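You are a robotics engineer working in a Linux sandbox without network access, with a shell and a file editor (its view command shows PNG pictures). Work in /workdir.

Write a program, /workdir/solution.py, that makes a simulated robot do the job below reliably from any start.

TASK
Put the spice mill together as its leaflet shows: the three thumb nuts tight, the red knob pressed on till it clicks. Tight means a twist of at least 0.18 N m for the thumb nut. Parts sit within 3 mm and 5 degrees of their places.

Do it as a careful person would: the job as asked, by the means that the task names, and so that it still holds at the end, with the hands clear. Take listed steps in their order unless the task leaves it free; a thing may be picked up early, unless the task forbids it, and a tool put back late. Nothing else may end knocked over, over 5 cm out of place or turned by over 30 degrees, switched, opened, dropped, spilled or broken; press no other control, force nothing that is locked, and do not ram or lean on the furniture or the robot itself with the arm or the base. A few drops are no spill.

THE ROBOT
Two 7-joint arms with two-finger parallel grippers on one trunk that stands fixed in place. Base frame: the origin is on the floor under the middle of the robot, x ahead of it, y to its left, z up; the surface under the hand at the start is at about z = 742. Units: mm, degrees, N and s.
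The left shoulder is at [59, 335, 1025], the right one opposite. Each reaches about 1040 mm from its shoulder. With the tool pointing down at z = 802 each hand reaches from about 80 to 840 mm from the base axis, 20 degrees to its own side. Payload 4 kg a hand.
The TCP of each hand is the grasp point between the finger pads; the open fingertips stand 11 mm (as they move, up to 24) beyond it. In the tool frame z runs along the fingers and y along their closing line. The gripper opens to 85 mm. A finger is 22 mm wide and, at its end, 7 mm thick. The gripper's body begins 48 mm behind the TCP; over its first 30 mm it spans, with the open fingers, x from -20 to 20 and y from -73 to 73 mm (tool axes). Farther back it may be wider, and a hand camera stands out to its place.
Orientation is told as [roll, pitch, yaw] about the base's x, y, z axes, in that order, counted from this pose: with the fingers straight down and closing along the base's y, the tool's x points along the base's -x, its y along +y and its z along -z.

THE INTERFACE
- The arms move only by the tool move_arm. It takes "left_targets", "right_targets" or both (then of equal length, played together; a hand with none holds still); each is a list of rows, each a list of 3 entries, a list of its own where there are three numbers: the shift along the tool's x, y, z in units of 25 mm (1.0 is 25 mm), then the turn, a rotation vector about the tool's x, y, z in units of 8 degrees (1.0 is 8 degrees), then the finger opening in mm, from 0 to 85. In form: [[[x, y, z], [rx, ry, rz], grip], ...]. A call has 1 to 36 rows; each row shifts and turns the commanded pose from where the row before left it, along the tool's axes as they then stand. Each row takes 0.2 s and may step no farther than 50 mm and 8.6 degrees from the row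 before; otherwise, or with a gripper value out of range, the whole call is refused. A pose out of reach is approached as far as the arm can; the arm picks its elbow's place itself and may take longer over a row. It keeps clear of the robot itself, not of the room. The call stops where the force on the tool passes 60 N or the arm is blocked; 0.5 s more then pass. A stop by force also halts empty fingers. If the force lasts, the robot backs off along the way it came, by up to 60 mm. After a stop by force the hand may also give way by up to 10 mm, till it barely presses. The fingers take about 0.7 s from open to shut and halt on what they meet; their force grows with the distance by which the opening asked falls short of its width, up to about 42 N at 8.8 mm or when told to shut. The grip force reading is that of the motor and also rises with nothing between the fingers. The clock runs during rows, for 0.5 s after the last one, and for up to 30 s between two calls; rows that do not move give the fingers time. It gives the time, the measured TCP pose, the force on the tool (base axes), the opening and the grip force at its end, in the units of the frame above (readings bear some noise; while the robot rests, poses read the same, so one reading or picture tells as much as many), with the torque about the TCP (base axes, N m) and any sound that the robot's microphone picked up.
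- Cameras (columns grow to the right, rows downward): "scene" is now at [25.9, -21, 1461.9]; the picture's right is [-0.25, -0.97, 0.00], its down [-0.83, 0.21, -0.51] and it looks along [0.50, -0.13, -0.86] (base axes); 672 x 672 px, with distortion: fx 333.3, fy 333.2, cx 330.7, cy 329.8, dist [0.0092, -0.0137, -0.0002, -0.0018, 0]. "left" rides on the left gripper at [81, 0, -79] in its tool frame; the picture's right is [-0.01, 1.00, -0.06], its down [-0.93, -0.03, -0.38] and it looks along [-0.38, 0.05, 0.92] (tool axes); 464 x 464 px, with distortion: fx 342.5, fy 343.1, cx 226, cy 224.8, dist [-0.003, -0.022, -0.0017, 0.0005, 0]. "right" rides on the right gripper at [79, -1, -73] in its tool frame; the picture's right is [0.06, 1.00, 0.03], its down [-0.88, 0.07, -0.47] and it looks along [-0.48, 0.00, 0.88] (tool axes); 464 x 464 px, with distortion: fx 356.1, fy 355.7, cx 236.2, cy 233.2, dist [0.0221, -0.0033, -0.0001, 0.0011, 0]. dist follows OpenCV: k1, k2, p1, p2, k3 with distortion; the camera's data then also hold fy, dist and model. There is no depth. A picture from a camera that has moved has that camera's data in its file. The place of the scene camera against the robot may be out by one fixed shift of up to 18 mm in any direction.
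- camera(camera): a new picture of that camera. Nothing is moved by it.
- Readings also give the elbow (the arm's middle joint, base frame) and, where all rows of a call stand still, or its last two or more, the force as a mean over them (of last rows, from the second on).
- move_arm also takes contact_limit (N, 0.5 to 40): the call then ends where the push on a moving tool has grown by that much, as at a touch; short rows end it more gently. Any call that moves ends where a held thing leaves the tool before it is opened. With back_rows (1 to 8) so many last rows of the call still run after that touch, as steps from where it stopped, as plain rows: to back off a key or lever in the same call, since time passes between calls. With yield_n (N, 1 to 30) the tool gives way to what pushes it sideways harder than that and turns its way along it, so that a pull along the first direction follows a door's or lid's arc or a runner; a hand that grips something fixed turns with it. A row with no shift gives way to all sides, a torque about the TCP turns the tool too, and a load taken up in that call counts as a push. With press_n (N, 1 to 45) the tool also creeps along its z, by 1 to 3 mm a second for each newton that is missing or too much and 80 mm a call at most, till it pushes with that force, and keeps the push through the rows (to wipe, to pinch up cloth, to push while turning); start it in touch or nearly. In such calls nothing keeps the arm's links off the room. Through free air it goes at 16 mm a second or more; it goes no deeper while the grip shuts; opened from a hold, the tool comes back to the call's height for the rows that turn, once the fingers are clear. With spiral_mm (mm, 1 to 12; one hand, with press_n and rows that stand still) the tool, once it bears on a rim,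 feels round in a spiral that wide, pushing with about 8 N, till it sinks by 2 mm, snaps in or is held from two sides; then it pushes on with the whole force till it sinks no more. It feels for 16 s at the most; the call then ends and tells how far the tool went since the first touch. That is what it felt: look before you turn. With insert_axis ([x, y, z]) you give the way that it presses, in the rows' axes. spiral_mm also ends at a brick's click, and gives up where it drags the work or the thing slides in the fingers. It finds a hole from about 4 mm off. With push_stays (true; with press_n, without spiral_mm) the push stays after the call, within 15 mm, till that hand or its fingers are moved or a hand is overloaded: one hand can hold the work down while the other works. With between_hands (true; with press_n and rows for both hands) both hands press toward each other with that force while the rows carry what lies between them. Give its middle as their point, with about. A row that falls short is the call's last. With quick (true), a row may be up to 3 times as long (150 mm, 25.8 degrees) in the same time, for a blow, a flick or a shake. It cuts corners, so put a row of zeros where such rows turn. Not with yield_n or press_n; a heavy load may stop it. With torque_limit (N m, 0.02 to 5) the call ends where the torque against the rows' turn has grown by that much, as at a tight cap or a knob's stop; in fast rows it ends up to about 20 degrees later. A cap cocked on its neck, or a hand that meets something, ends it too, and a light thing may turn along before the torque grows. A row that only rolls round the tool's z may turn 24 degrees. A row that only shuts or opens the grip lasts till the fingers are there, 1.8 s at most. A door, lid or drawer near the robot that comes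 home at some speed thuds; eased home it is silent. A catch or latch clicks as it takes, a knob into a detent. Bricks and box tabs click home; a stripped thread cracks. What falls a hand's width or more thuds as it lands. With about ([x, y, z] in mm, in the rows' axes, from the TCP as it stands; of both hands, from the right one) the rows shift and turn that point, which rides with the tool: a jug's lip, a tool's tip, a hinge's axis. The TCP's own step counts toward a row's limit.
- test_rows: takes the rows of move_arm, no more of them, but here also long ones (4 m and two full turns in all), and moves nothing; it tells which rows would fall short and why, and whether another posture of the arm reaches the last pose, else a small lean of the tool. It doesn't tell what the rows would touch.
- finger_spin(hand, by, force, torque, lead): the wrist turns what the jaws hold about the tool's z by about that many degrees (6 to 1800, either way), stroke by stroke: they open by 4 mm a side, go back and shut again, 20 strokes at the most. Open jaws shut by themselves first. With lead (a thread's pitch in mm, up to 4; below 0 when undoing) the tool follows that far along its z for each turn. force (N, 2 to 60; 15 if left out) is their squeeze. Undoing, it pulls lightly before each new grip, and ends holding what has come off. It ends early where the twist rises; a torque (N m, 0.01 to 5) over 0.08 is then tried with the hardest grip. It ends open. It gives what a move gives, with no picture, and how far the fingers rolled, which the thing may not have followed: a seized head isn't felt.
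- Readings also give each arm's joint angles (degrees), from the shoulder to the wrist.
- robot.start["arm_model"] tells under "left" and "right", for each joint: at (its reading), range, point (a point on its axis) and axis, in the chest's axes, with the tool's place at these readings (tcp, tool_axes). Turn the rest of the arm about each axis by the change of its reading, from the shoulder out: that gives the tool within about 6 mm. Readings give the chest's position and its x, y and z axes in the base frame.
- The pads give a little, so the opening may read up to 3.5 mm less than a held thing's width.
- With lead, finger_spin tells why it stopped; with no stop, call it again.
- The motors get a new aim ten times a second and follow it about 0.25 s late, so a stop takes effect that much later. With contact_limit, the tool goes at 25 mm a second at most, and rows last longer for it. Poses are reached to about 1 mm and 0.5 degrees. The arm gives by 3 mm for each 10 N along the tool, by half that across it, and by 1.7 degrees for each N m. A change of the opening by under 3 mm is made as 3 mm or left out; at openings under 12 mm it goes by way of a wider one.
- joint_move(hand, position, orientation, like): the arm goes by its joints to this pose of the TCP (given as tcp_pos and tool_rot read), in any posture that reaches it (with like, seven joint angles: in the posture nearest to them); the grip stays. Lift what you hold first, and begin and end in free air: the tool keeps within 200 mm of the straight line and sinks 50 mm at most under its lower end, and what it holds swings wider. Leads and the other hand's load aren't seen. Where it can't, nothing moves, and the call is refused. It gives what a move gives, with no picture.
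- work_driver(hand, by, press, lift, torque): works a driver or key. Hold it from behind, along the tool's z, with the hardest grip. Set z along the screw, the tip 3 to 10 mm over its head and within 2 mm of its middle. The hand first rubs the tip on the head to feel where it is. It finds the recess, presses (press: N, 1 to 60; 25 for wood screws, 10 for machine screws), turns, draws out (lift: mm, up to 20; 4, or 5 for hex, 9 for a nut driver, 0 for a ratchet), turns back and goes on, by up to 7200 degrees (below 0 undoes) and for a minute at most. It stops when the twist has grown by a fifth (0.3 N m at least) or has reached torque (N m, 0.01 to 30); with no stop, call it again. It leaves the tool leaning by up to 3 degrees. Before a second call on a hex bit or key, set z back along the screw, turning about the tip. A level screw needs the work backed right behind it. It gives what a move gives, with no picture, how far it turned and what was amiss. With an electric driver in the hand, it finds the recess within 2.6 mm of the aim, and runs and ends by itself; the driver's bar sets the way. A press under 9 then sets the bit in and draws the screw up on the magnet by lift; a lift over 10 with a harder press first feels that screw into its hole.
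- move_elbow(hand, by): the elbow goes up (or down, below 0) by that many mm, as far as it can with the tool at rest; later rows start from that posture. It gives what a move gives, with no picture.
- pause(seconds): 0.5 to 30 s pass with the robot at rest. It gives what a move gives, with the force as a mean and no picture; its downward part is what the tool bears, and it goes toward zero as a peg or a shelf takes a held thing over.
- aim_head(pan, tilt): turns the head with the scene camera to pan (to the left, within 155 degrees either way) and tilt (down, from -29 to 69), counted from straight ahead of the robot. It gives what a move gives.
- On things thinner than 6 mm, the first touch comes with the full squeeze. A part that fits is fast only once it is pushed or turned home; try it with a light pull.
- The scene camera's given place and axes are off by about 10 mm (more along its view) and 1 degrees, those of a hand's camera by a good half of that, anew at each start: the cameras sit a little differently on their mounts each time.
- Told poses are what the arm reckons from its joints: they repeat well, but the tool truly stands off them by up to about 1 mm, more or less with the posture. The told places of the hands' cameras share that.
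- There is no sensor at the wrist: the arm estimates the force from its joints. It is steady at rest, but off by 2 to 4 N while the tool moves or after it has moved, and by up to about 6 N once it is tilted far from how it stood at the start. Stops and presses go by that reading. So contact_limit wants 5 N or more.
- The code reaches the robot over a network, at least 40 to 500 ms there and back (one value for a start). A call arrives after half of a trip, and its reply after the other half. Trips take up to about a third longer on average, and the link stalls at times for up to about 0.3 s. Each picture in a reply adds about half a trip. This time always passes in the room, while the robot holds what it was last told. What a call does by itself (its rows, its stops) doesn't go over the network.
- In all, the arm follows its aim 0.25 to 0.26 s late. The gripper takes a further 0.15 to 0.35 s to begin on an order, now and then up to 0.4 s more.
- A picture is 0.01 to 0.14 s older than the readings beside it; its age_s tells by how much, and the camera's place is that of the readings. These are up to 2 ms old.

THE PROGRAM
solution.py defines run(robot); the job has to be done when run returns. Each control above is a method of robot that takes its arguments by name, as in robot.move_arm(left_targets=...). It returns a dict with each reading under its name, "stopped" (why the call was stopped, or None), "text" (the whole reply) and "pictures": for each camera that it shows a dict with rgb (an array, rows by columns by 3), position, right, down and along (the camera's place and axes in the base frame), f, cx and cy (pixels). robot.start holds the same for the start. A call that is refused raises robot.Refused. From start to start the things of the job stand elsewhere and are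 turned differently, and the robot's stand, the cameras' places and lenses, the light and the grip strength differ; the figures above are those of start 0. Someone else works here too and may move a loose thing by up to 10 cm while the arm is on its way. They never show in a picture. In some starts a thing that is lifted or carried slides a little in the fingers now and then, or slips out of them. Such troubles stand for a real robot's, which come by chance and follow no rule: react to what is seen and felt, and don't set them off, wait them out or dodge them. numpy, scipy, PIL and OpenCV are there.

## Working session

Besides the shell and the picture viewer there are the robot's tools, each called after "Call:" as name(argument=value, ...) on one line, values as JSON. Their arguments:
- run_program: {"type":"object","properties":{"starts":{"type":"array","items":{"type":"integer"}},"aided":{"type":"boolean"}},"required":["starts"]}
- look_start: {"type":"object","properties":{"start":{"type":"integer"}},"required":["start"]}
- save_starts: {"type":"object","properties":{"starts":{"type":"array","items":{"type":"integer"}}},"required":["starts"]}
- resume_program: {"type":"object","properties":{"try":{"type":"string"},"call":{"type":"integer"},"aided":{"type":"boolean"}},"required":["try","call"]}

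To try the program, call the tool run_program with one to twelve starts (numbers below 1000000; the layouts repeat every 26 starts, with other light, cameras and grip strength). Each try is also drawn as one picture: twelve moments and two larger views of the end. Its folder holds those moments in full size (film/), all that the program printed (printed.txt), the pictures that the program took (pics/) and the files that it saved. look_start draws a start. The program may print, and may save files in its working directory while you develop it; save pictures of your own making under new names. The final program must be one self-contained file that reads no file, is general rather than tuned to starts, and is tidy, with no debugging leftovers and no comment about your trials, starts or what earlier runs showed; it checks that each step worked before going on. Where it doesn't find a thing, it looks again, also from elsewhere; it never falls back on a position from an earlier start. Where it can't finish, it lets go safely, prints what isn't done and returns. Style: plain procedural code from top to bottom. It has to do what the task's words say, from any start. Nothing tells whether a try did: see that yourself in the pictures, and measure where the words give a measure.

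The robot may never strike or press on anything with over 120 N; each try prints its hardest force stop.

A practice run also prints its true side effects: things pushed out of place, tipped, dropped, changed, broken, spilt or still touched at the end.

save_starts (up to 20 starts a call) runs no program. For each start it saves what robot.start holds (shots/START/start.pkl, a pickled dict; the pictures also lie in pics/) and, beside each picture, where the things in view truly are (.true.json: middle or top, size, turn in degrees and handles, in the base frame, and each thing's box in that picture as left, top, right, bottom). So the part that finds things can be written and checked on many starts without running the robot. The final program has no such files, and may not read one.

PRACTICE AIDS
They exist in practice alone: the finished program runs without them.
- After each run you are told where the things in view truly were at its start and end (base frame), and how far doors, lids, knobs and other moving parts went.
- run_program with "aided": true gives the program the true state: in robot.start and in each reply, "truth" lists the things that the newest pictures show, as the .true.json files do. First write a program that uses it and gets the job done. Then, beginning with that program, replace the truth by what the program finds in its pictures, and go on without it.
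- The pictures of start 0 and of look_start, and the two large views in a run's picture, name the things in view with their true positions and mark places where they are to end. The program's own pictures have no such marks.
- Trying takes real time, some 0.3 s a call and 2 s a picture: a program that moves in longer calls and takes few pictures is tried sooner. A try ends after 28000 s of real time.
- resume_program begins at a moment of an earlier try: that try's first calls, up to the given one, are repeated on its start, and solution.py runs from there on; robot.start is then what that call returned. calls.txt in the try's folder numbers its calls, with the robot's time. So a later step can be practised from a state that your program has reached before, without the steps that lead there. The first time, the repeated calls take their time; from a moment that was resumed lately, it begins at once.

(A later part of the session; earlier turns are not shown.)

```bash
cd /workdir && cat src/i_steps.py src/j_run.py
```

```text
# ---------------------------------------------------------------- a place to work

def on_mill(x, y, z, yaw=0):
    return pose(np.multiply((x, y, z), now.scale), turn(yaw * UP))


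def work_area(site):
    """The cells that the body crosses on its way to this site, and those over which its drawer goes in there."""
    area = fill_hull(np.zeros(MAP.shape[:2], np.uint8), cells(apply(sized(site), box(-55, 55, -175, -60, 0, 0).hull)))
    if apart(site, now.body.pose)[0] > 1:
        fill_hull(area, cells(np.vstack([apply(sized(T), box(-110, 110, -95, 75, 0, 0).hull) for T in (site, now.body.pose)])))
    return area


def standing_in(area):
    def edges(thing):
        return cells(apply(sized(thing.pose), SHAPES[thing.kind].edges[:, :3]))

    return [thing for thing in besides(now.body) if sample(area, edges(thing)[None], cv2.INTER_NEAREST).any()]


def site_cost(site):
    """What speaks against building the mill here: the arms' strain over its pins, and all that has to be moved."""
    upright = [(STUD_X, 0, 165), (-STUD_X, 0, 165), (0, 0, 240), (PIN_X, 0, 250), (0, -125, 110), (0, -70, 120)]
    strains = [min(strain(hand, pose(point, hand_axes(0))) for hand in HANDS) for point in apply(sized(site), upright)]
    if max(strains) > 1.9:
        return np.inf
    area, way = work_area(site), apart(site, now.body.pose)[0]
    return (np.square(strains).sum() + 3 * (way > 1) + way / 100 + 2 * len(standing_in(area))
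            + np.count_nonzero(area * now.clutter) / 30)


def make_room():
    """Slide the body to where the hands can work on it, and clear the table before the drawer's slot."""
    locate()
    sites = [shifted(now.body.pose, step) for step in grid(300, 20)]
    site = min((T for T in sites if T[0, 3] >= min(430, now.body.pose[0, 3])), key=site_cost)
    for _ in PARTS:
        stays = apart(site, now.body.pose)[0] < 1
        in_the_way = [thing for thing in standing_in(work_area(site)) if not (stays and thing.kind == 'drawer')]
        if in_the_way:
            shift(in_the_way[0], avoid=work_area(site))
        elif stays:
            return
        else:
            slide_body(site)
            site = now.body.pose if np.isfinite(site_cost(now.body.pose)) else site
    raise Setback('there is no room to work')


def slide_body(site):
    """Draw the body over the table by its spindle, bearing part of its weight."""
    move = best_move(now.body, now.body.pose, [site], GRIPS['body'][3])
    if not move:
        raise GiveUp("no hand can get at the mill's body")
    grasp(now.body, move)
    start, goal = now.aim[move.hand], site @ inverse(move.held)
    play(move.hand, [shifted(start, 3 * UP)] + line_path(shifted(start, 3 * UP), shifted(goal, 3 * UP), 5) + [goal], rest=2)
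    check_hold(now.body, move)
    let_go(now.body, move, tool(move.hand) @ move.held)
    views = look_around(apply(now.body.pose, (0, 0, 70)), 235)
    confirm(now.body, *home_in('body', now.body.pose, views, besides(now.body), range(-20, 21, 2), 8))


def confirm(thing, score, T):
    """Take a new measurement of the body or of a part on it, if the pictures bear it out."""
    if score < 0.6 * FOUND[thing.kind]:
        lose(now.body)
        raise Setback(f'the {thing.kind} is not where it should be')
    if thing is now.body:
        move_body_to(T)
    else:
        thing.pose, thing.seat = T, inverse(now.body.pose) @ T


# ---------------------------------------------------------------- fitting parts

ANY_YAW = range(0, 360, 15)


def tool_for(move, rise=0.0):
    """The tool's pose with the held part this much over its place on the mill."""
    return shifted(move.base.pose @ move.place @ inverse(move.held), rise * UP)


def height_left(move):
    return (tool(move.hand) - tool_for(move))[2, 3]


def measure(base, views):
    """Find the body, or a part on it, anew in these pictures."""
    hiding = besides(base, now.carried)
    if now.carried:
        hiding += [SimpleNamespace(kind=now.carried.kind, pose=view.tool @ now.move.held) for view in views]
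    guesses = (base.pose, home_in(base.kind, base.pose, views, hiding, range(-6, 7, 2))[1])
    confirm(base, *best_first([refine(base.kind, guess, views, hiding, (3, 3, 1, 0.01, 0.01, 2)) for guess in guesses])[0])


def hover(poses, opening, work_cost=no_cost):
    """Bring an empty hand over the easiest of these poses (body frame) and find the body from there."""
    locate()
    maps = [height_map(besides(*[thing for thing in now.things if thing.kind in ('nut', 'knob')]), m) for m in (2, 8)]

    def cost(choice):
        hand, T = choice[0], now.body.pose @ choice[1]
        gap, twist = apart(T, tool(hand))
        return hand_cost(hand, T, opening, maps) + work_cost(hand, T) + gap / 1000 + twist / 600

    hand, at = choice = min(itertools.product(HANDS, poses), key=cost)
    if np.isinf(cost(choice)):
        raise GiveUp('the mill is out of reach')
    make_way_for(hand)
    now.grip[hand] = 85.0
    travel(hand, shifted(now.body.pose @ at, 70 * UP))
    views = [snap(hand)]
    measure(now.body, views)
    set_grip(hand, opening)
    return hand, at, views


def straddle(hand, T):
    """Let the open fingers down on both sides of a part on the mill."""
    if not ease(hand, T, 4):
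        raise Setback('the fingers met something on the mill')
    settle(hand, T)


def fitted(kind, x=None):
    """The part of this kind that is on the mill, if need be at this x, or None."""
    return next((thing for thing in now.things if thing.kind == kind and thing.seat is not None
                 and (x is None or abs(thing.seat[0, 3] - x) < 20)), None)


def thread_on(thing, move, pin_top, enough):
    """Bring the part over its pin, measure both with the same camera, and let it down."""
    rise = pin_top * now.scale - move.place[2, 3]
    back = -unit(tool_for(move)[:3, 0] * [1, 1, 0])
    carry(thing, move, shifted(move.base.pose @ move.place, (rise + 45) * UP + 25 * back))
    views = [measure_hold(thing, move)]
    straight(move.hand, tool_for(move, rise + 40))
    check_hold(thing, move)
    straight(move.hand, tool_for(move, rise + 10), 8, rest=3)
    if holding(move):
        measure(move.base, views + [measure_hold(thing, move)])
        move.way_out = tool_for(move, rise + 25)
        settle(move.hand, tool_for(move, rise + 3), move.held[:3, 3], 0.25)
        lower(thing, move, enough)
    move.kept = holding(move)


def lower(thing, move, enough):
    """Let the part down till it is no more than `enough` over its place, feeling for the hole if it sticks."""
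    for _ in range(4):
        if holding(move):
            ease(move.hand, tool_for(move), 2.5 if height_left(move) > 30 else 1.2)
        say('   left', height_left(move))
        if height_left(move) < enough or not holding(move):
            return
        play(move.hand, [], rest=3, press_n=8, spiral_mm=3, insert_axis=(-now.aim[move.hand][2, :3]).tolist())
        move.place = shifted(move.place, ((tool(move.hand) - tool_for(move))[:3, 3] * [1, 1, 0]) @ move.base.pose[:3, :3])
    raise Setback(f'the {thing.kind} does not go on')


def gap_of(thing, views, leeway=0.7):
    """How far a part on the mill stands out from its seat; infinite if the pictures do not show it there."""
    axes = now.body.pose[:3, :3] @ turn((90, 0, 0)) if thing.kind == 'drawer' else np.eye(3)
    others, guess = besides(thing), shifted(thing.pose, 3 * axes[:, 2])
    shifts = np.array(list(itertools.product(*[(-leeway, 0, leeway)] * 2, np.arange(-6, 10, 0.3))))
    _, shift = slide([sight(view, thing.kind, guess, others) for view in views], shifts @ axes.T)
    spread = (leeway / 2, leeway / 2, 2, 0.01, 0.01, 0.3)
    score, T = refine(thing.kind, shifted(guess, shift), views, others, spread, (3, 2, 2), axes)
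    gap = (T - thing.pose)[:3, 3] @ axes[:, 2]
    say('   gap', thing.kind, (T - thing.pose)[:3, 3] @ axes, score)
    if score < 0.22:
        return np.inf
    thing.pose = shifted(T, -gap * axes[:, 2])
    return gap


def check_seat(thing, slack):
    """Make sure that a part sits where it was put, looking from several sides if one picture leaves doubt."""
    locate()
    hand = min(HANDS, key=lambda hand: apart(tool(hand), thing.pose)[0])
    if now.move.kept and gap_of(thing, [snap(hand)]) < slack:
        return
    views = look_around(middle(thing.kind, thing.pose))
    measure(now.body, views)
    if gap_of(thing, views) > slack:
        score, T = fit_leaning(thing.kind, thing.pose, views, besides(thing))
        say('   askew', score, tilt_of(T), true_off(thing.kind, T))
        if apart(T, thing.pose)[0] > slack or score < 0.22:
            lose(thing)
            thing.pose = T if score > 0.75 * FOUND[thing.kind] else None
            raise Setback(f'the {thing.kind} does not sit where it should')


def stack(kind, height, drop, yaws=ANY_YAW):
    """Thread a part on the spindle and let it go `drop` over its seat."""
    def work_cost(hand, at):
        return strain(hand, shifted(at, (SPINDLE_TOP - height + 40) * UP)) / 2

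    if not fitted(kind):
        thing, move = fetch(kind, now.body, [on_mill(0, 0, height + drop, yaw) for yaw in yaws], work_cost)
        thread_on(thing, move, SPINDLE_TOP, 3.5)
        thing.seat = on_mill(0, 0, height, bearing(move.place[:3, 0]))
        let_go(thing, move, now.body.pose @ thing.seat)
    check_seat(fitted(kind), 3.5)


# ---------------------------------------------------------------- the drawer

DRAWER_HOME, PULL_END = -4.7, -56.3


def start_drawer():
    """Slide the drawer into its slot as far as the fingers allow."""
    def work_cost(hand, at):
        return strain(hand, shifted(at, 60 * UP - 55 * now.body.pose[:3, 1]))

    thing, move = fetch('drawer', now.body, [on_mill(0, -45, LEDGE + 1.6)], work_cost)
    carry(thing, move, now.body.pose @ on_mill(0, -30, 185))
    views = [snap(move.hand)]
    carry(thing, move, now.body.pose @ on_mill(0, -105, 75))
    measure(now.body, views + [measure_hold(thing, move)])
    move.way_out = shifted(tool_for(move), -51 * now.scale * now.body.pose[:3, 1])
    straight(move.hand, shifted(move.way_out, 12 * UP), 10)
    settle(move.hand, move.way_out)
    ease(move.hand, tool_for(move))
    check_hold(thing, move)
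    if apart(tool(move.hand), tool_for(move))[0] > 8:
        raise Setback('the drawer does not go in')
    thing.seat = on_mill(0, -45, LEDGE)
    let_go(thing, move, now.body.pose @ thing.seat)


def shut_drawer():
    """Push the drawer home by its pull, with the shut fingers."""
    def work_cost(hand, at):
        return strain(hand, shifted(at, 60 * now.body.pose[:3, 1]))

    if not fitted('drawer'):
        start_drawer()
    pushing = [pose(on_mill(0, -119, 22)[:3, 3], R) @ pose((-edge, 0, -fingertip(0)))
               for R, edge in ((hand_axes(270), -11), (hand_axes(90, 28), 11))]
    hand, at, _ = hover(pushing, 0, work_cost)
    home = shifted(at, (0, (119 + DRAWER_HOME + PULL_END) * now.scale, 0))
    ease(hand, now.body.pose @ at, 5)
    ease(hand, now.body.pose @ shifted(home, (0, 3.5, 0)), 2)
    short = (home - inverse(now.body.pose) @ tool(hand))[1, 3]
    say('drawer short', short)
    straight(hand, now.body.pose @ at)
    straight(hand, shifted(now.body.pose @ at, 70 * UP))
    if short > 5:
        raise Setback('the drawer sticks')
    fitted('drawer').seat = on_mill(0, DRAWER_HOME, LEDGE)
    move_body_to(now.body.pose)
    set_grip(hand, 85)
    check_seat(fitted('drawer'), 3.5)


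# ---------------------------------------------------------------- the thumb nuts

PITCH = 1.0


def rolled(T, angle):
    return moved_by(T, (0, 0, 0, 0, 0, angle))


def rolling(T, start, end):
    return [rolled(T, angle) for angle in np.linspace(start, end, int(abs(end - start) / 23.5) + 2)[1:]]


def swing_at(x):
    """How far the hand may roll either way over a stud; beside the hopper its knuckles have little room."""
    return 35 if x else 58


def rolling_cost(x, hand, at):
    """Beside the hopper the fingers have to close across the mill, best with the camera on the outer side."""
    outward = np.sign(x) * at[:3, 0] @ now.body.pose[:3, 0]
    if x and abs(outward) < 0.99:
        return np.inf
    return max(strain(hand, rolled(at, side * swing_at(x))) for side in (1, -1)) + 1.5 * (outward < 0)


def set_nut(x, height, stud_top):
    """Put a nut on its stud and start it on the thread."""
    places = [on_mill(x, 0, height, yaw) for yaw in ANY_YAW]
    thing, move = fetch('nut', now.body, places, functools.partial(rolling_cost, x))
    thread_on(thing, move, stud_top, 8.5)
    if move.kept:
        straight(move.hand, tool_for(move, height_left(move) - 0.7), 1)
        play(move.hand, rolling(now.aim[move.hand], 0, swing_at(x)))
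    thing.seat = on_mill(x, 0, height)
    let_go(thing, move, now.body.pose @ thing.seat)


def over_nut(x):
    """Bring open fingers over a nut on the mill. Returns the hand, its pose about the seated nut and its pictures."""
    width = GRIPS['nut'][1] * now.scale
    seat = fitted('nut', x).seat[:3, 3] + (fingertip(width) + 3.5 * now.scale) * UP
    poses = [pose(seat, hand_axes(yaw)) for yaw in ANY_YAW]
    hand, at, views = hover(poses, width + 10, functools.partial(rolling_cost, x))
    return hand, now.body.pose @ at, views


def screw_on(x, height, stud_top):
    """Put a nut on its stud and turn it in light strokes till the pictures show that it sinks no more."""
    if not fitted('nut', x):
        set_nut(x, height, stud_top)
    nut, swing, width = fitted('nut', x), swing_at(x), GRIPS['nut'][1] * now.scale
    check_seat(nut, 13)
    hand, at, views = over_nut(x)
    gap = gap_of(nut, views)
    straight(hand, rolled(shifted(at, 35 * UP), swing))
    for attempt in range(12):
        straddle(hand, rolled(shifted(at, np.clip(gap - 0.5, 0, 10) * UP), swing))
        here, strokes = now.aim[hand], int(np.clip(gap / PITCH * 180 / swing, 4, 8))
        stroke = [*rolling(here, 0, -2 * swing), None, width - 2, *rolling(here, -2 * swing, 0), None, width + 8]
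        if play(hand, stroke * strokes, rest=3):
            raise Setback('the hand met something while it turned the nut')
        before, seen = gap, gap_of(nut, [snap(hand)], 0.01 if attempt else 0.7)
        gap = seen if np.isfinite(seen) else min(gap, 8) - 1
        if attempt and gap < 3 and before - seen < 0.4 * PITCH * strokes * swing / 180:
            return lift(hand)
    raise Setback('the nut does not go down')


def tighten(x):
    """Turn a nut with the hardest grip till the twist has shown three times that it is tight."""
    hand, at, _ = over_nut(x)
    straddle(hand, at)
    proofs = 0
    for angle, torque in [(2 * swing_at(x), 0.33), (40, 0.25), (40, 0.25)] * 8:
        straight(hand, rolled(at, -angle / 2))
        now.reply = now.robot.finger_spin(hand=hand, by=angle, force=60, torque=torque, lead=PITCH)
        now.aim[hand], now.grip[hand] = tool(hand), float(min(85, reading(hand, 'opening')))
        proofs += 'twist' in (now.reply['stopped'] or '')
        if proofs == 3:
            straight(hand, at)
            return lift(hand)
    raise Setback('the nut does not get tight')


def square_crank():
    """The top nut drags the crank round by its play on the spindle; fingers shut about its arm turn it back."""
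    crank, width = fitted('crank'), 13.2 * now.scale
    point = on_mill(60, 0, 134)[:3, 3] + fingertip(width) * UP
    hand, at, _ = hover([pose(point, hand_axes(yaw)) for yaw in (0, 180)], 32)
    straddle(hand, now.body.pose @ at)
    play(hand, [*np.linspace(32, width - 2, 6)[1:], None, None, None, 32], rest=3)
    lift(hand)
    set_grip(hand, 85)
    measure(crank, [snap(hand)])
    say('   crank', bearing(crank.seat[:3, 0]))
    if abs(bearing(crank.seat[:3, 0])) > 4:
        raise Setback('the crank does not lie along the mill')


# ---------------------------------------------------------------- the knob

def press(hand, forces):
    """Push down ever harder. Tells whether something clicked."""
    for force in forces:
        play(hand, [], rest=6, press_n=force)
        if any(sound in (now.reply.get('heard') or '') for sound in ('snap', 'click')):
            return True
    return False


def set_knob():
    """Put the knob on the crank's pin and push it as hard as the grip holds."""
    crank = fitted('crank')
    thing, move = fetch('knob', crank, [on_mill(PIN_X, 0, 7.3, yaw) for yaw in ANY_YAW], no_cost)
    thread_on(thing, move, PIN_TOP, 9.0)
    now.clicked = move.kept and press(move.hand, [17])
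    thing.seat = crank.seat @ move.place
    let_go(thing, move, now.body.pose @ thing.seat)


def click_knob():
    """Put the knob on; unless it clicks at once, press on it with the shut fingers."""
    if not fitted('knob'):
        set_knob()
    knob = fitted('knob')
    check_seat(knob, 4 if now.clicked else 12)
    if not now.clicked:
        top = apply(sized(knob.seat), (0, 0, 32.5)) + fingertip(0) * UP
        hand, at, _ = hover([pose(top, hand_axes(yaw)) for yaw in ANY_YAW], 0)
        ease(hand, shifted(now.body.pose @ at, -2 * UP))
        now.clicked = press(hand, [25, 35, 45])
        lift(hand)
    if not now.clicked:
        raise Setback('the knob does not click')


# ---------------------------------------------------------------- the whole job

STEPS = [('finding the parts', take_stock),
         ('making room for the work', make_room),
         ('putting the drawer in', shut_drawer),
         ('fitting the ring', stack, 'ring', 61.5, 3),
         ('fitting the cone', stack, 'cone', 61.5, 4),
         ('fitting the sleeve', stack, 'sleeve', 91.6, 2),
         ('fitting the hopper', stack, 'hopper', 61.5, 1.2, (0, 180)),
         ('screwing the first nut on', screw_on, -STUD_X, 67.0, STUD_TOP),
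         ('tightening the first nut', tighten, -STUD_X),
         ('screwing the second nut on', screw_on, STUD_X, 67.0, STUD_TOP),
         ('tightening the second nut', tighten, STUD_X),
         ('fitting the cover', stack, 'cover', 111.3, 1.2),
         ('fitting the crank', stack, 'crank', 131.3, 0.7, (0,)),
         ('screwing the top nut on', screw_on, 0, 141.6, SPINDLE_TOP),
         ('squaring the crank', square_crank),
         ('tightening the top nut', tighten, 0),
         ('pressing the knob on', click_knob),
         ('checking that the top nut is still tight', tighten, 0)]


def begin(robot):
    now.robot, now.reply, now.carried, now.move, now.failed = robot, robot.start, None, None, []
    now.aim = {hand: tool(hand) for hand in HANDS}
    now.grip = {hand: 85.0 for hand in HANDS}
    now.told_mount = {hand: inverse(tool(hand)) @ camera_pose(robot.start['pictures'][hand]) for hand in HANDS}
    now.mount = dict(now.told_mount)
    now.wood = {hand: [] for hand in HANDS}
    now.scale, now.table = 1.0, 742.0
    now.clutter = np.zeros(MAP.shape[:2], np.float32)
    now.things = [SimpleNamespace(kind=kind, pose=None, seat=None, last_seen=None) for kind in ('body',) + PARTS]
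    now.body = now.things[0]


def carry_out(step, *arguments):
    for attempt in range(7):
        try:
            if attempt:
                recover()
            return step(*arguments)
        except (Setback, now.robot.Refused) as setback:
            print(f'Setback: {setback}')
    raise GiveUp('it went wrong too often')


def withdraw():
    """Set down whatever is held on what is under it, and take both hands away."""
    if now.carried and holding(now.move):
        hand = now.move.hand
        ease(hand, shifted(tool(hand), (now.table + 25 - tool(hand)[2, 3]) * UP), 4)
        let_go(now.carried, now.move, tool(hand) @ now.move.held)
    recover()
    for hand in sorted(HANDS, key=lambda hand: abs(tool(hand)[1, 3])):
        try:
            park(hand)
        except Setback as setback:
            print(f'Setback: {setback}')


def run(robot):
    begin(robot)
    for done, (name, *step) in enumerate(STEPS):
        try:
            carry_out(*step)
        except GiveUp as reason:
            print(f'Stopped at {name}: {reason}. Not done:', ', '.join(entry[0] for entry in STEPS[done:]))
            break
    else:
        print('The mill is put together: the three nuts are tight and the knob has clicked.')
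    withdraw()
```

```bash
cd /workdir && cat tmp/dev_head.py tmp/full.py tmp/mk.sh tmp/chk.py; cat runs/029_start36/printed.txt | head -30
```

```text
import time, pickle, os, traceback
np.set_printoptions(precision=2, suppress=True, linewidth=200, legacy='1.25')
DEV = SimpleNamespace(calls=0, log=[], n=0)
LOG = open('log.txt', 'a'); JOINTS = open('joints.txt', 'a')
def held_truth(T):
    th = getattr(now, 'carried', None)
    t = true_of(th.kind if th else 'nut', T[:3, 3])
    if t is None or (not th and norm(np.array(t['centre']) - T[:3, 3]) > 40): return ''
    return '%s %s tilt %s yaw %s' % (t['name'].split()[-1], np.round(apply(inverse(T), t['centre']), 1), t.get('tilt'), t['yaw'])
class Spy:
    def __init__(self, robot):
        self._r = robot; self.start = robot.start; self.Refused = robot.Refused
    def __getattr__(self, name):
        def call(**kw):
            r = getattr(self._r, name)(**kw); DEV.calls += 1; DEV.truth = r.get('truth') or []
            if name != 'camera':
                h = kw.get('hand') or ('left' if 'left_targets' in kw else 'right')
                T = pose(r[h + '_tcp_pos'], hand_axes(r[h + '_tool_rot'][2] - 180, r[h + '_tool_rot'][1], r[h + '_tool_rot'][0]))
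                print(DEV.calls, name, h[0], np.round(r[h + '_tcp_pos']).astype(int), np.round(r[h + '_tool_rot']).astype(int), np.round(r[h + '_joint angles']).astype(int),
                      'off', np.round(r[h + '_joint angles'] - posture(h, T)).astype(int), int(norm(stretch(h, T))), 'open', r[h + '_opening'], r[h + '_grip_force'], 'F', r[h + '_force'], held_truth(T), file=JOINTS, flush=True)
                extra = {k: v for k, v in kw.items() if not k.endswith('_targets')}
                lines = [l for l in r['text'].split('\n') if l.strip() and not l.startswith(('time', 'left_', 'right_', 'chest', 'head', 'left joints', 'right joints'))]
                if r.get('stopped') or lines or name != 'move_arm':
                    h = kw.get('hand') or ('left' if 'left_targets' in kw else 'right')
                    say('   >', name, extra, ' | '.join(lines).replace("the force on the tool changed by as much as was asked; the commanded pose now lies on the row's line, as far along as the tool got", 'touch')[:420], r.get(h + '_force'))
            return r
        return call
def say(*a):
    a = [round(float(x), 2) if isinstance(x, (float, np.floating)) else np.round(x) if isinstance(x, tuple) and all(isinstance(y, float) for y in x) else x for x in a]
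    print('%4d %4.0f' % (DEV.calls, now.reply.get('time', 0)), *a, flush=True, file=LOG)
def draw(view, seens, N=None, gamma=.7):
    im = (255 * (view.rgb[:, :, ::-1] / 255.).clip(0, 1) ** gamma).astype(np.uint8)
    P = np.vstack([s.pixels for s in seens])
    if N is None or not len(P): M = np.array([[1., 0, 0], [0, 1, 0]]); N = 232
    else:
        lo, hi = P.min(0), P.max(0); c = (lo + hi) / 2; r = (hi - lo).max() * .6 + 8
        M = np.array([[N / r, 0, N - c[0] * N / r], [0, N / r, N - c[1] * N / r]])
    im = cv2.warpAffine(im, M, (2 * N, 2 * N), flags=cv2.INTER_CUBIC)
    for s, col in zip(seens, [(255, 255, 0), (0, 255, 0), (255, 0, 255), (0, 0, 255)] * 9):
        for q in s.pixels @ M[:, :2].T + M[:, 2]: cv2.circle(im, (int(round(q[0])), int(round(q[1]))), 1, col, -1)
    return im
_refine = refine
def checkpoint(name):
    d = {k: v for k, v in vars(now).items() if k not in ('robot', 'reply')}
    pickle.dump((DEV.calls, d), open('cp_%s.pkl' % name, 'wb')); say('checkpoint', name)
def restore(robot, path):
    DEV.calls, d = pickle.load(open(path, 'rb')); vars(now).update(d); now.robot, now.reply = robot, robot.start

_make_view = make_view
def make_view(hand, picture, opening):
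    v = _make_view(hand, picture, opening); v.call = DEV.calls; return v
FITS = open('fits.pkl', 'ab')
def refine(kind, T, views, others, *a, **k):
    import sys
    score, F = _refine(kind, T, views, others, *a, **k)
    f = sys._getframe(1); names = []
    while f is not None: names.append(f.f_code.co_name); f = f.f_back
    who = names[1] if names[0] == 'home_in' else names[0]
    if 'search' not in names and views:
        DEV.n += 1
        say('  fit', DEV.n, who, kind, '%.2f' % score, middle(kind, F) - middle(kind, T), turn_vector(F[:3, :3] @ T[:3, :3].T), true_off(kind, F))
        cv2.imwrite('f%03d_%s_%s.jpg' % (DEV.n, who, kind), draw(views[-1], [sight(views[-1], kind, F, others)], None if kind == 'body' else 160))
        pickle.dump(dict(n=DEV.n, who=who, kind=kind, T=T, F=F, views=[(v.call, v.opening) for v in views], others=[(o.kind, o.pose) for o in others], truth=DEV.truth), FITS); FITS.flush()
    return score, F
DEV.truth = []
def true_of(kind, near):
    ts = [t for t in DEV.truth if t['name'].endswith(kind)]
    return min(ts, key=lambda t: norm(np.array(t['centre']) - near)) if ts else None
def true_off(kind, F):
    t = true_of(kind, middle(kind, F))
    return '' if t is None else 'true %s tilt %s' % (np.round(np.array(t['centre']) - middle(kind, F), 1), t.get('tilt'))
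_print = print
def print(*a, **k):
    _print(*a, **k)
    if 'file' not in k: say('PRINT', *a)
_carry_out = carry_out
def carry_out(step, *arguments):
    try:
        _carry_out(step, *arguments)
    except GiveUp: raise
    except Exception:
        say(traceback.format_exc()); raise GiveUp('bug')
    DEV.step = getattr(DEV, 'step', 0) + 1
    checkpoint('%02d' % DEV.step); say('DONE', step.__name__, *arguments[:1])
def report():
    b = true_of('body', np.zeros(3))
    if b is None: return
    s = sum(b['size']) / 464; R = turn(b['yaw'] * UP); o = np.array(b['centre']) - s * R @ (0, -10, 77)
    for t in DEV.truth:
        if t['name'].split()[-1] in SHAPES and t is not b:
            say('END', t['name'], np.round((np.array(t['centre']) - o) @ R / s, 1), wrap(t['yaw'] - b['yaw']), t['tilt'])

_run = run
def run(robot):
    _run(Spy(robot))
    now.robot.camera(camera='scene'); report()
    try:
        now.grip['right'] = 85.0
        travel('right', pose((600, -60, now.table + 330), hand_axes(180, -40)), step=40)
        cv2.imwrite('leaflet.png', now.robot.camera(camera='right')['pictures']['right']['rgb'][::-1, ::-1, ::-1])
    except Exception as e: say('leaflet', e)
#!/bin/sh
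cd /workdir && cat src/*.py tmp/dev_head.py tmp/$1.py > solution.py && python3 -m py_compile solution.py && echo ok
exec(open('/workdir/tmp/lib.py').read())
import re
GOOD={'drawer':[(0,-13,25)],'ring':[(0,0,70.5)],'cone':[(0,0,76.5)],'sleeve':[(0,0,111.5)],'hopper':[(0,0,89)],'cover':[(0,0,120.4)],'crank':[(39.5,0,142.5)],'nut':[(67,0,74),(-67,0,74),(0,0,148.5)],'knob':[(80,-2,156)]}
for run in sys.argv[1:]:
    last={}
    for f in fits(run):
        b=[t for t in f['truth'] if t['name'].endswith('body')]
        if not b: continue
        b=b[0]; s=sum(b['size'])/464; R=turn(b['yaw']*UP); o=np.array(b['centre'])-s*R@(0,-10,77)
        for t in f['truth']:
            k=t['name'].split()[-1]
            if k in GOOD:
                p=(np.array(t['centre'])-o)@R/s; i=int(np.argmin([norm(p-g) for g in GOOD[k]]))
                if k!='nut' or norm(p-GOOD[k][i])<15: last[k,i]=(p-GOOD[k][i],t['tilt'])
    for l in open(run+'/log.txt'):
        m=re.search(r'END .*?(\w+) \[(.*)\] (\S+) (\S+)',l)
        if m:
            k=m[1]; p=np.array(m[2].split(),float); i=int(np.argmin([norm(p-g) for g in GOOD[k]])); last[k,i]=(p-GOOD[k][i],float(m[4]))
    print(run[5:],'s%.2f'%s,len(last),' '.join('%s %.1f%s'%(k[:3],norm(d),'' if norm(d)<2.2 and t<2 else ' !%s t%s'%(d.round(1),t)) for (k,i),(d,t) in sorted(last.items(),key=lambda e:list(GOOD).index(e[0][0]))))
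Setback: the right hand did not get where it should: stopped in row 5 (right hand): the held thing left the tool; the commanded pose is now the measured one
Setback: the right hand did not get where it should: stopped in row 9 (right hand): the held thing left the tool; the commanded pose is now the measured one
Setback: the right hand did not get where it should: out of reach
The mill is put together: the three nuts are tight and the knob has clicked.
```

```bash
cd /workdir && grep -n "PRINT\|DONE" runs/029_start36/log.txt; grep -n -B25 -A12 "PRINT.*out of reach" runs/029_start36/log.txt | cut -c1-260
```

```text
8:  70  146 DONE take_stock
37: 126  275 DONE make_room
57: 153  335 DONE shut_drawer
90: 189  417 DONE stack ring
112: 217  467 DONE stack cone
134: 248  524 DONE stack sleeve
156: 274  576 DONE stack hopper
165: 284  594 PRINT Setback: the right hand did not get where it should: stopped in row 5 (right hand): the held thing left the tool; the commanded pose is now the measured one
187: 317  662 PRINT Setback: the right hand did not get where it should: stopped in row 9 (right hand): the held thing left the tool; the commanded pose is now the measured one
239: 400  896 DONE screw_on -67.0
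252: 426 1042 DONE tighten -67.0
311: 507 1219 PRINT Setback: the right hand did not get where it should: out of reach
377: 611 1530 DONE screw_on 67.0
393: 644 1723 DONE tighten 67.0
414: 665 1762 DONE stack cover
435: 688 1803 DONE stack crank
512: 809 2150 DONE screw_on 0
521: 819 2174 DONE square_crank
531: 835 2287 DONE tighten 0
594: 921 2473 DONE click_knob
604: 938 2567 DONE tighten 0
605: 938 2567 PRINT The mill is put together: the three nuts are tight and the knob has clicked.
286- 472 1145   fit 172 measure_hold nut 0.52 [-0.02  0.02 -0.  ] [-0.   -0.01  0.18] 
287- 472 1145   fit 173 measure_hold nut 0.59 [ 0.02  0.01 -0.05] [0.02 0.07 0.  ] 
288- 472 1145    hold nut 0.52 0.52 0.59 [-0.37  0.14 -0.45] 2.94
289- 481 1162 finds [(0.53, [638.0, -303.0, 754.0], 90), (0.35, [634.0, -301.0, 754.0], 90), (0.33, [683.0, -226.0, 755.0], 0), (0.33, [683.0, -226.0, 755.0], 0), (0.28, [529.0, -203.0, 814.0], 90), (0.26, [635.0, -302.0, 749.0], 0)]
290- 483 1170    > move_elbow {'hand': 'right', 'by': 24.71930753314996}  [-2.2, 1.7, -1.8]
291- 490 1184    > move_elbow {'hand': 'right', 'by': 36.41934788995786}  [0.1, -0.1, -0.4]
292- 491 1186   fit 174 inspect nut 0.48 [ 0.21 -0.03  0.59] [0.   0.   0.13] 
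293- 491 1186   fit 175 inspect nut 0.42 [ 0.13 -0.02  0.44] [0.   0.   0.57] 
294- 491 1186   fit 176 inspect nut 0.21 [-0.06 -0.01 -0.21] [0. 0. 0.] 
295- 491 1186   fit 177 inspect nut 0.22 [-0.06 -0.05 -0.18] [-0. -0.  0.] 
296- 491 1186   fit 178 inspect nut 0.20 [-0.22 -0.01 -0.1 ] [ 0. -0.  0.] 
297- 491 1186   fit 179 inspect nut 0.21 [ 0.   -0.05 -0.01] [ 0. -0.  0.] 
298- 491 1186   fit 180 fit_leaning nut 0.52 [ 0.05  0.02 -0.41] [-0.3  -1.02 -0.15] 
299- 491 1186   fit 181 fit_leaning nut 0.52 [ 0.05  0.01 -0.35] [ 0.4   1.39 -0.02] 
300- 491 1186   fit 182 fit_leaning nut 0.52 [ 0.07  0.01 -0.43] [-0.57 -2.02  0.74] 
301- 491 1186 inspect nut 0.48 90.0 
302- 493 1193    > move_elbow {'hand': 'right', 'by': 43.55546678767905} right hand out of reach, approached as far as the arm can: row 1 [-0.5, -1.1, 0.4]
303- 494 1195   fit 183 look_at nut 0.70 [-0.12  0.17  0.01] [-0.   -0.    0.56] 
304- 494 1195   fit 184 look_at nut 0.69 [-0.03  0.01  0.03] [-0.   -0.    0.04] 
305- 497 1200   fit 185 look_at nut 0.57 [-0.11  0.12  0.  ] [-0.   -0.    0.23] 
306- 497 1200   fit 186 look_at nut 0.65 [ 1.18 -0.24 -0.29] [-0.   -0.   -0.16] 
307- 506 1212   fit 187 measure_hold nut 0.56 [-0.74  0.4  -0.1 ] [-0.   -0.    0.59] 
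308- 506 1212   fit 188 measure_hold nut 0.58 [-1.1   0.36  0.19] [ 0.    0.01 -0.  ] 
309- 506 1212    hold nut 0.0 0.56 0.58 [ 0.86  0.01 -0.41] 0.59
310- 507 1212    > move_arm {} right hand out of reach, approached as far as the arm can: row 26 (row 26: joint 5, 7 at its end (1 is at the shoulder); short by 2.0 mm and 4.0 degrees) [0.0, -3.0, 0.4]
311: 507 1219 PRINT Setback: the right hand did not get where it should: out of reach
312- 509 1226    > move_elbow {'hand': 'right', 'by': 36.10171115852904}  [0.3, -1.6, 0.9]
313- 510 1227   fit 189 measure_hold nut 0.57 [-0.18  0.09 -0.06] [-0.   -0.   -0.07] 
314- 510 1227   fit 190 measure_hold nut 0.58 [-1.1   0.34  0.25] [-0.03 -0.11  0.  ] 
315- 510 1227    hold nut 0.56 0.57 0.58 [ 1.41 -0.36 -0.3 ] 0.14
316- 521 1252 finds [(0.54, [641.0, -296.0, 754.0], 90), (0.25, [639.0, -295.0, 749.0], 0), (0.25, [639.0, -295.0, 749.0], 0), (0.23, [641.0, -295.0, 754.0], 90), (0.21, [605.0, -67.0, 808.0], 180), (0.18, [639.0, -294.0, 748.0], 180)]
317- 529 1273    > move_elbow {'hand': 'right', 'by': 40.747879373031765}  [-1.7, -0.7, -1.8]
318- 530 1275   fit 191 inspect nut 0.49 [0.12 0.01 0.48] [0.   0.   0.77] 
319- 530 1275   fit 192 inspect nut 0.21 [-0.07 -0.08 -0.07] [-0.  0.  0.] 
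320- 530 1275   fit 193 inspect nut 0.21 [-0.06 -0.11 -0.07] [-0.  0.  0.] 
321- 530 1275   fit 194 inspect nut 0.40 [-0.2  -0.59  0.45] [0.   0.   0.39] 
322- 530 1275   fit 195 inspect nut 0.18 [-0.1   0.09  0.04] [ 0. -0.  0.] 
323- 530 1275   fit 196 inspect nut 0.18 [-0.14  0.01  0.02] [ 0. -0.  0.] 
```

```bash
cd /workdir && grep END runs/029_start33/log.txt runs/029_start36/log.txt runs/029_start27/log.txt; ls runs | tail -20; cat start0/pics/*.true.json 2>/dev/null | head -60; ls start0 start0/pics shots
```

```text
runs/029_start33/log.txt: 598 1473 END mill drawer [ -0.3 -13.2  25.7] 0.0 0
runs/029_start33/log.txt: 598 1473 END brass hopper [-0.3  0.5 89.3] -180.0 0
runs/029_start33/log.txt: 598 1473 END hopper cover [ -1.1  -0.8 121.1] 161.0 0
runs/029_start33/log.txt: 598 1473 END crank [ 38.8   0.  142.7] 0.0 0
runs/029_start33/log.txt: 598 1473 END thumb nut [ -0.1  -0.5 148.9] -127.0 0
runs/029_start33/log.txt: 598 1473 END thumb nut [67.2  0.2 73.9] -1.0 0
runs/029_start33/log.txt: 598 1473 END thumb nut [-67.6  -0.3  73.9] 124.0 0
runs/029_start33/log.txt: 598 1473 END crank knob [ 79.9   0.  157.1] -59.0 0
runs/029_start36/log.txt: 942 2575 END mill drawer [ -0.2 -13.2  24.9] 0.0 0
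runs/029_start36/log.txt: 942 2575 END brass hopper [ 0.6 -0.3 89.3] 0.0 0
runs/029_start36/log.txt: 942 2575 END hopper cover [ -0.4  -0.6 120.9] 92.0 0
runs/029_start36/log.txt: 942 2575 END crank [ 38.8  -0.7 142.4] -1.0 0
runs/029_start36/log.txt: 942 2575 END thumb nut [67.   0.5 73.9] -143.0 0
runs/029_start36/log.txt: 942 2575 END thumb nut [-67.1  -0.5  73.9] 136.0 0
runs/029_start36/log.txt: 942 2575 END thumb nut [ -0.4  -0.6 148.5] -60.0 0
runs/029_start36/log.txt: 942 2575 END crank knob [ 78.9  -0.5 156.7] 164.0 0
runs/029_start27/log.txt: 697 1739 END mill drawer [  0.9 -13.3  25. ] 0.0 0
runs/029_start27/log.txt: 697 1739 END brass hopper [ 1.8 -0.3 88.9] 0.0 0
runs/029_start27/log.txt: 697 1739 END hopper cover [  0.7  -0.3 120.4] 74.0 0
runs/029_start27/log.txt: 697 1739 END crank [ 39.8   0.3 142. ] 0.0 0
runs/029_start27/log.txt: 697 1739 END thumb nut [  0.7  -0.3 148.6] -121.0 0
runs/029_start27/log.txt: 697 1739 END thumb nut [-66.7   0.1  73.7] 26.0 0
runs/029_start27/log.txt: 697 1739 END crank knob [ 80.   -0.4 156.1] 136.0 0
027_start4
027_start6
027_start8
027_start9
028_start1
028_start10
028_start12
028_start4
028_start5
028_start6
028_start7
028_start9
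029_start27
029_start28
029_start29
029_start31
029_start33
029_start34
029_start36
029_start37
shots:
0
1
10
11
12
2
26
260
261
27
28
29
3
4
5
52
53
54
55
6
7
8
9

start0:
pics

start0/pics:
000_left.json
000_left.png
000_right.json
000_right.png
000_scene.json
000_scene.png
```

```bash
cd /workdir && grep "finger_spin" runs/029_start31/log.txt | cut -c1-420 | tail -22; head -20 runs/029_start31/calls.txt | cut -c1-200; grep -i "spin" runs/029_start31/calls.txt | head -5 | cut -c1-400; python3 -m pyflakes --version; awk 'length>120 {print FILENAME": "FNR": "length}' src/*.py
```

```text
 418 1138    > finger_spin {'hand': 'right', 'by': 70, 'force': 60, 'torque': 0.33, 'lead': 1.0} fingers rolled: 70.0 | strokes: 2 [0.1, -3.4, 1.1]
 420 1149    > finger_spin {'hand': 'right', 'by': 40, 'force': 60, 'torque': 0.25, 'lead': 1.0} fingers rolled: 2.0 | strokes: 2 | stopped: the twist at the wrist rose to the torque asked for [-1.2, -1.9, -0.5]
 422 1164    > finger_spin {'hand': 'right', 'by': 40, 'force': 60, 'torque': 0.25, 'lead': 1.0} fingers rolled: 11.0 | strokes: 2 | stopped: the twist at the wrist rose to the torque asked for [0.1, -1.7, 1.5]
 558 1514    > finger_spin {'hand': 'right', 'by': 116, 'force': 60, 'torque': 0.33, 'lead': 1.0} fingers rolled: 116.0 | strokes: 4 [-1.0, -0.3, 0.4]
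 560 1546    > finger_spin {'hand': 'right', 'by': 40, 'force': 60, 'torque': 0.25, 'lead': 1.0} fingers rolled: 11.0 | strokes: 2 | stopped: the twist at the wrist rose to the torque asked for [0.3, -1.8, -0.8]
 562 1560    > finger_spin {'hand': 'right', 'by': 40, 'force': 60, 'torque': 0.25, 'lead': 1.0} fingers rolled: 11.0 | strokes: 2 | stopped: the twist at the wrist rose to the torque asked for [0.9, -0.3, -0.2]
 564 1576    > finger_spin {'hand': 'right', 'by': 116, 'force': 60, 'torque': 0.33, 'lead': 1.0} fingers rolled: 116.0 | strokes: 2 [-1.0, -2.8, 2.1]
 566 1589    > finger_spin {'hand': 'right', 'by': 40, 'force': 60, 'torque': 0.25, 'lead': 1.0} fingers rolled: 11.0 | strokes: 2 | stopped: the twist at the wrist rose to the torque asked for [-0.5, -2.3, 0.0]
 656 1769    > finger_spin {'hand': 'right', 'by': 116, 'force': 60, 'torque': 0.33, 'lead': 1.0} fingers rolled: 116.0 | strokes: 3 [1.2, -2.2, 2.1]
 658 1791    > finger_spin {'hand': 'right', 'by': 40, 'force': 60, 'torque': 0.25, 'lead': 1.0} fingers rolled: 40.0 | strokes: 1 [-0.3, -2.5, 0.0]
 660 1799    > finger_spin {'hand': 'right', 'by': 40, 'force': 60, 'torque': 0.25, 'lead': 1.0} fingers rolled: 40.0 | strokes: 1 [-0.3, -3.4, 1.7]
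 662 1808    > finger_spin {'hand': 'right', 'by': 116, 'force': 60, 'torque': 0.33, 'lead': 1.0} fingers rolled: 116.0 | strokes: 3 [0.6, -1.9, 0.9]
 664 1830    > finger_spin {'hand': 'right', 'by': 40, 'force': 60, 'torque': 0.25, 'lead': 1.0} fingers rolled: 40.0 | strokes: 2 [0.3, -3.4, 0.7]
 666 1847    > finger_spin {'hand': 'right', 'by': 40, 'force': 60, 'torque': 0.25, 'lead': 1.0} fingers rolled: 1.0 | strokes: 2 | stopped: the twist at the wrist rose to the torque asked for [0.5, -1.0, 1.0]
 668 1862    > finger_spin {'hand': 'right', 'by': 116, 'force': 60, 'torque': 0.33, 'lead': 1.0} fingers rolled: 116.0 | strokes: 3 [-0.2, -3.2, -0.3]
 670 1883    > finger_spin {'hand': 'right', 'by': 40, 'force': 60, 'torque': 0.25, 'lead': 1.0} fingers rolled: 40.0 | strokes: 2 [-0.3, -3.8, -0.2]
 672 1901    > finger_spin {'hand': 'right', 'by': 40, 'force': 60, 'torque': 0.25, 'lead': 1.0} fingers rolled: 1.0 | strokes: 2 | stopped: the twist at the wrist rose to the torque asked for [-0.4, -2.6, 1.8]
 674 1916    > finger_spin {'hand': 'right', 'by': 116, 'force': 60, 'torque': 0.33, 'lead': 1.0} fingers rolled: 116.0 | strokes: 4 [-0.2, -3.5, -0.7]
 676 1946    > finger_spin {'hand': 'right', 'by': 40, 'force': 60, 'torque': 0.25, 'lead': 1.0} fingers rolled: 40.0 | strokes: 2 [-2.1, -0.5, 0.6]
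 678 1963    > finger_spin {'hand': 'right', 'by': 40, 'force': 60, 'torque': 0.25, 'lead': 1.0} fingers rolled: 40.0 | strokes: 2 [-1.1, -2.3, 1.5]
 680 1981    > finger_spin {'hand': 'right', 'by': 116, 'force': 60, 'torque': 0.33, 'lead': 1.0} fingers rolled: 116.0 | strokes: 3 [0.6, -2.4, -0.3]
 682 2003    > finger_spin {'hand': 'right', 'by': 40, 'force': 60, 'torque': 0.25, 'lead': 1.0} fingers rolled: 2.0 | strokes: 2 | stopped: the twist at the wrist rose to the torque asked for [-0.2, -1.3, 1.3]
1 6.2 s move_arm
2 12.7 s move_arm
3 12.9 s camera
4 14.7 s move_arm
5 14.8 s camera
6 16.4 s move_arm
7 16.6 s camera
8 18.1 s move_arm
9 18.3 s camera
10 20.0 s move_arm
11 23.3 s move_arm
12 26.1 s move_arm
13 26.2 s camera
14 28.0 s move_arm
15 28.2 s camera
16 29.6 s move_arm
17 29.7 s camera
18 31.3 s move_arm
19 31.5 s camera
20 33.2 s move_arm
318 736.9 s finger_spin
320 753.1 s finger_spin
322 761.2 s finger_spin
324 780.5 s finger_spin
326 797.5 s finger_spin
src/b_shapes.py: 57: 121
src/g_room.py: 15: 126
src/g_room.py: 162: 123
src/h_handling.py: 39: 123
src/h_handling.py: 85: 123
src/h_handling.py: 238: 123
src/i_steps.py: 13: 127
src/i_steps.py: 60: 124
src/i_steps.py: 98: 123
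src/i_steps.py: 162: 122
python3.13: No module named pyflakes
```

```bash
cd /workdir && for r in 31 27 34; do echo == $r; awk '{print}' runs/029_start$r/joints.txt | grep -B1 "finger_spin" | grep -v '^--' | sed -E 's/\[[^]]*\] \[[^]]*\] \[[^]]*\] off \[[^]]*\]//' | awk '{printf "%s %s yaw %s; ", $1, substr($2,1,1), $NF} END {print ""}'; grep -o "open [0-9.]* [0-9.]*" runs/029_start$r/joints.txt | awk '{if ($3>m) m=$3} END {print "max grip", m}'; done; cat tmp/spins.py; ls tmp
```

```text
== 31
317 m yaw -11.0; 318 f yaw -14.0; 319 m yaw -14.0; 320 f yaw -15.0; 321 m yaw -15.0; 322 f yaw -15.0; 323 m yaw -15.0; 324 f yaw -16.0; 325 m yaw -16.0; 326 f yaw -16.0; 327 m yaw -16.0; 328 f yaw -17.0; 411 m yaw 130.0; 412 f yaw 126.0; 413 m yaw 126.0; 414 f yaw 126.0; 415 m yaw 126.0; 416 f yaw 126.0; 417 m yaw 126.0; 418 f yaw 125.0; 419 m yaw 125.0; 420 f yaw 125.0; 421 m yaw 125.0; 422 f yaw 125.0; 557 m yaw 41.0; 558 f yaw 34.0; 559 m yaw 34.0; 560 f yaw 34.0; 561 m yaw 34.0; 562 f yaw 34.0; 563 m yaw 34.0; 564 f yaw 33.0; 565 m yaw 33.0; 566 f yaw 33.0; 655 m yaw 33.0; 656 f yaw 32.0; 657 m yaw 32.0; 658 f yaw 32.0; 659 m yaw 32.0; 660 f yaw 32.0; 661 m yaw 32.0; 662 f yaw 31.0; 663 m yaw 31.0; 664 f yaw 31.0; 665 m yaw 31.0; 666 f yaw 30.0; 667 m yaw 30.0; 668 f yaw 30.0; 669 m yaw 30.0; 670 f yaw 29.0; 671 m yaw 29.0; 672 f yaw 29.0; 673 m yaw 29.0; 674 f yaw 28.0; 675 m yaw 28.0; 676 f yaw 28.0; 677 m yaw 28.0; 678 f yaw 27.0; 679 m yaw 27.0; 680 f yaw 27.0; 681 m yaw 27.0; 682 f yaw 27.0; 
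max grip 27.6
== 27
327 m yaw 34.0; 328 f yaw 31.0; 329 m yaw 31.0; 330 f yaw 30.0; 331 m yaw 30.0; 332 f yaw 30.0; 333 m yaw 30.0; 334 f yaw 30.0; 335 m yaw 30.0; 336 f yaw 30.0; 337 m yaw 30.0; 338 f yaw 29.0; 453 m yaw 162.0; 454 f yaw 159.0; 455 m yaw 159.0; 456 f yaw 159.0; 457 m yaw 159.0; 458 f yaw 159.0; 459 m yaw 159.0; 460 f yaw 158.0; 461 m yaw 158.0; 462 f yaw 157.0; 463 m yaw 157.0; 464 f yaw 157.0; 465 m yaw 157.0; 466 f yaw 156.0; 467 m yaw 156.0; 468 f yaw 156.0; 617 m yaw -107.0; 618 f yaw -113.0; 619 m yaw -113.0; 620 f yaw -113.0; 621 m yaw -113.0; 622 f yaw -113.0; 623 m yaw -113.0; 624 f yaw -114.0; 625 m yaw -114.0; 626 f yaw -115.0; 627 m yaw -115.0; 628 f yaw -115.0; 682 m yaw -115.0; 683 f yaw -116.0; 684 m yaw -116.0; 685 f yaw -116.0; 686 m yaw -116.0; 687 f yaw -116.0; 688 m yaw -116.0; 689 f yaw -116.0; 690 m yaw -116.0; 691 f yaw -117.0; 
max grip 25.5
== 34
309 m yaw 74.0; 310 f yaw 67.0; 311 m yaw 67.0; 312 f yaw 67.0; 313 m yaw 67.0; 314 f yaw 67.0; 396 m yaw -86.0; 397 f yaw -88.0; 398 m yaw -88.0; 399 f yaw -94.0; 400 m yaw -94.0; 401 f yaw -95.0; 523 m yaw 55.0; 524 f yaw 44.0; 525 m yaw 44.0; 526 f yaw 43.0; 527 m yaw 43.0; 528 f yaw 42.0; 624 m yaw 42.0; 625 f yaw 42.0; 626 m yaw 42.0; 627 f yaw 42.0; 628 m yaw 42.0; 629 f yaw 42.0; 
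max grip 45.7
import sys,re
for run in sys.argv[1:]:
    J={}
    for l in open(run+'/joints.txt'):
        m=re.search(r'open (\S+) (\S+) F.*nut \[.*yaw (\S+)',l)
        if m: J[int(l.split()[0])]=float(m[3])
    out=[]
    for l in open(run+'/log.txt'):
        if 'finger_spin' in l:
            n=int(l.split()[0]); by=re.search(r"'by': (\d+)",l)[1]; rolled=re.search(r'rolled: (\S+)',l)
            d=(J[n-1]-J[n]+180)%360-180 if n in J and n-1 in J else float('nan')
            out.append('%s/%.0f/%.0f%s%s'%(by,float(rolled[1]) if rolled else -1,d,'T' if 'twist' in l else 'S' if 'stopped' in l else '','!CRACK' if 'crack' in l else ''))
        elif 'DONE screw' in l: out=out+['|']
    s=' '.join(out).split('|')
    print(run[-8:],' | '.join('(%d) '%len(p.split())+' '.join(p.split()[-5:]) for p in s if p.strip()))
a.png
base.py
chk.py
collect.py
crops.py
dev_head.py
e1.py
e2.py
e3.py
e4.py
e5.py
e6.py
ed.py
exp1.py
exp2.py
exp3.py
exp4.py
fit_body.png
fit_cone.png
fit_cover.png
fit_crank.png
fit_drawer.png
fit_hopper.png
fit_knob.png
fit_nut.png
fit_ring.png
fit_sleeve.png
full.py
handgrid.py
held.py
last.sh
leaf.py
lib.py
m.png
m1.png
m2.png
measure.py
mem.txt
mk.sh
mont.py
o.png
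o0.txt
o1.txt
showpk.py
spins.py
src_026
state_1.pkl
state_10.pkl
state_11.pkl
state_12.pkl
state_2.pkl
state_26.pkl
state_29.pkl
state_4.pkl
state_5.pkl
state_6.pkl
state_7.pkl
state_8.pkl
state_9.pkl
t1.py
t10.py
t11.py
t12.py
t2.py
t3.py
t4.py
t5.py
t6.py
t7.py
t8.py
t9.py
v1.py
vis0.py
```

```bash
cd /workdir && for r in runs/02[6-9]_*; do echo -n "$r "; grep -o "open [0-9.]* [0-9.]*" $r/joints.txt | awk '{if ($3>m) m=$3} END {print "max grip", m}'; done; grep -l torque tmp/*.py; python3 tmp/spins.py runs/028_*
```

```text
runs/026_start0 max grip 42.3
runs/026_start1 max grip 29.6
runs/026_start10 max grip 31.6
runs/026_start12 max grip 37.4
runs/026_start3 max grip 44.5
runs/026_start5 max grip 23.6
runs/026_start6 max grip 24.5
runs/026_start7 max grip 33.6
runs/027_start0 max grip 42.7
runs/027_start11 max grip 36.8
runs/027_start2 max grip 44.6
runs/027_start3 max grip 44.5
runs/027_start4 max grip 30.5
runs/027_start6 max grip 24.7
runs/027_start8 max grip 31.5
runs/027_start9 max grip 24.5
runs/028_start1 max grip 29.6
runs/028_start10 max grip 31.7
runs/028_start12 max grip 37.9
runs/028_start4 max grip 30.4
runs/028_start5 max grip 23.5
runs/028_start6 max grip 24.7
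runs/028_start7 max grip 33.6
runs/028_start9 max grip 24.6
runs/029_start27 max grip 25.5
runs/029_start28 max grip 30.5
runs/029_start29 max grip 26.5
runs/029_start31 max grip 27.6
runs/029_start33 max grip 33.6
runs/029_start34 max grip 45.7
runs/029_start36 max grip 28.5
runs/029_start37 max grip 24.5
tmp/e2.py
tmp/e6.py
8_start1 (5) 70/70/6 40/11/0T 40/2/0T 70/70/1 40/2/0T | (3) 70/30/6T 40/22/0T 40/21/1T | (4) 116/116/7 40/2/0T 40/2/0T 116/1/0T | (11) 116/116/1 40/40/0 40/40/0 116/116/1 40/27/1T
_start10 (5) 70/70/8 40/2/0T 40/2/0T 70/70/1 40/2/0T | (3) 70/21/6T 40/2/0T 40/2/0T | (3) 116/17/8T 40/17/0T 40/15/0T | (5) 116/116/2 40/2/0T 40/2/0T 116/116/1 40/2/0T
_start12 (3) 70/2/5T 40/0/1T 40/21/1T | (3) 70/1/6T 40/1/2T 40/2/1T | (4) 116/116/9 40/21/1T 40/1/0T 116/1/0T | (3) 116/1/0T 40/2/1T 40/1/0T
8_start4 (8) 70/11/0T 40/40/1 40/40/0 70/70/0 40/22/1T | (5) 70/70/7 40/15/0T 40/40/0 70/29/1T 40/17/0T | (3) 116/21/6T 40/2/0T 40/11/0T | (6) 40/18/0T 40/40/1 116/116/0 40/17/1T 40/17/0T
8_start5 (3) 70/2/3T 40/1/1T 40/1/0T | (8) 70/70/0 40/40/1 40/2/0T 70/70/0 40/2/0T | (11) 116/116/1 40/40/0 40/40/1 116/116/0 40/2/0T | (8) 116/116/0 40/40/0 40/1/1T 116/116/0 40/1/0T
8_start6 (5) 70/70/2 40/27/0T 40/22/1T 70/70/0 40/0/0T | (5) 70/70/1 40/2/0T 40/2/0T 70/70/1 40/2/0T | (8) 116/116/0 40/40/1 40/40/0 116/116/1 40/2/0T | (5) 116/116/1 40/1/0T 40/2/0T 116/116/1 40/2/0T
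8_start7 (4) 70/70/8 40/17/0T 40/21/0T 70/2/0T | (4) 70/2/7T 40/21/2T 40/40/0 70/39/1T | (3) 116/1/7T 40/1/1T 40/1/0T | (3) 116/22/0T 40/15/0T 40/17/1T
8_start9 (5) 70/70/2 40/2/0T 40/1/0T 70/70/1 40/2/0T | (3) 70/2/2T 40/1/1T 40/2/0T | (3) 116/11/2T 40/2/0T 40/2/0T | (4) 116/116/1 40/1/0T 40/2/0T 116/105/1T
```

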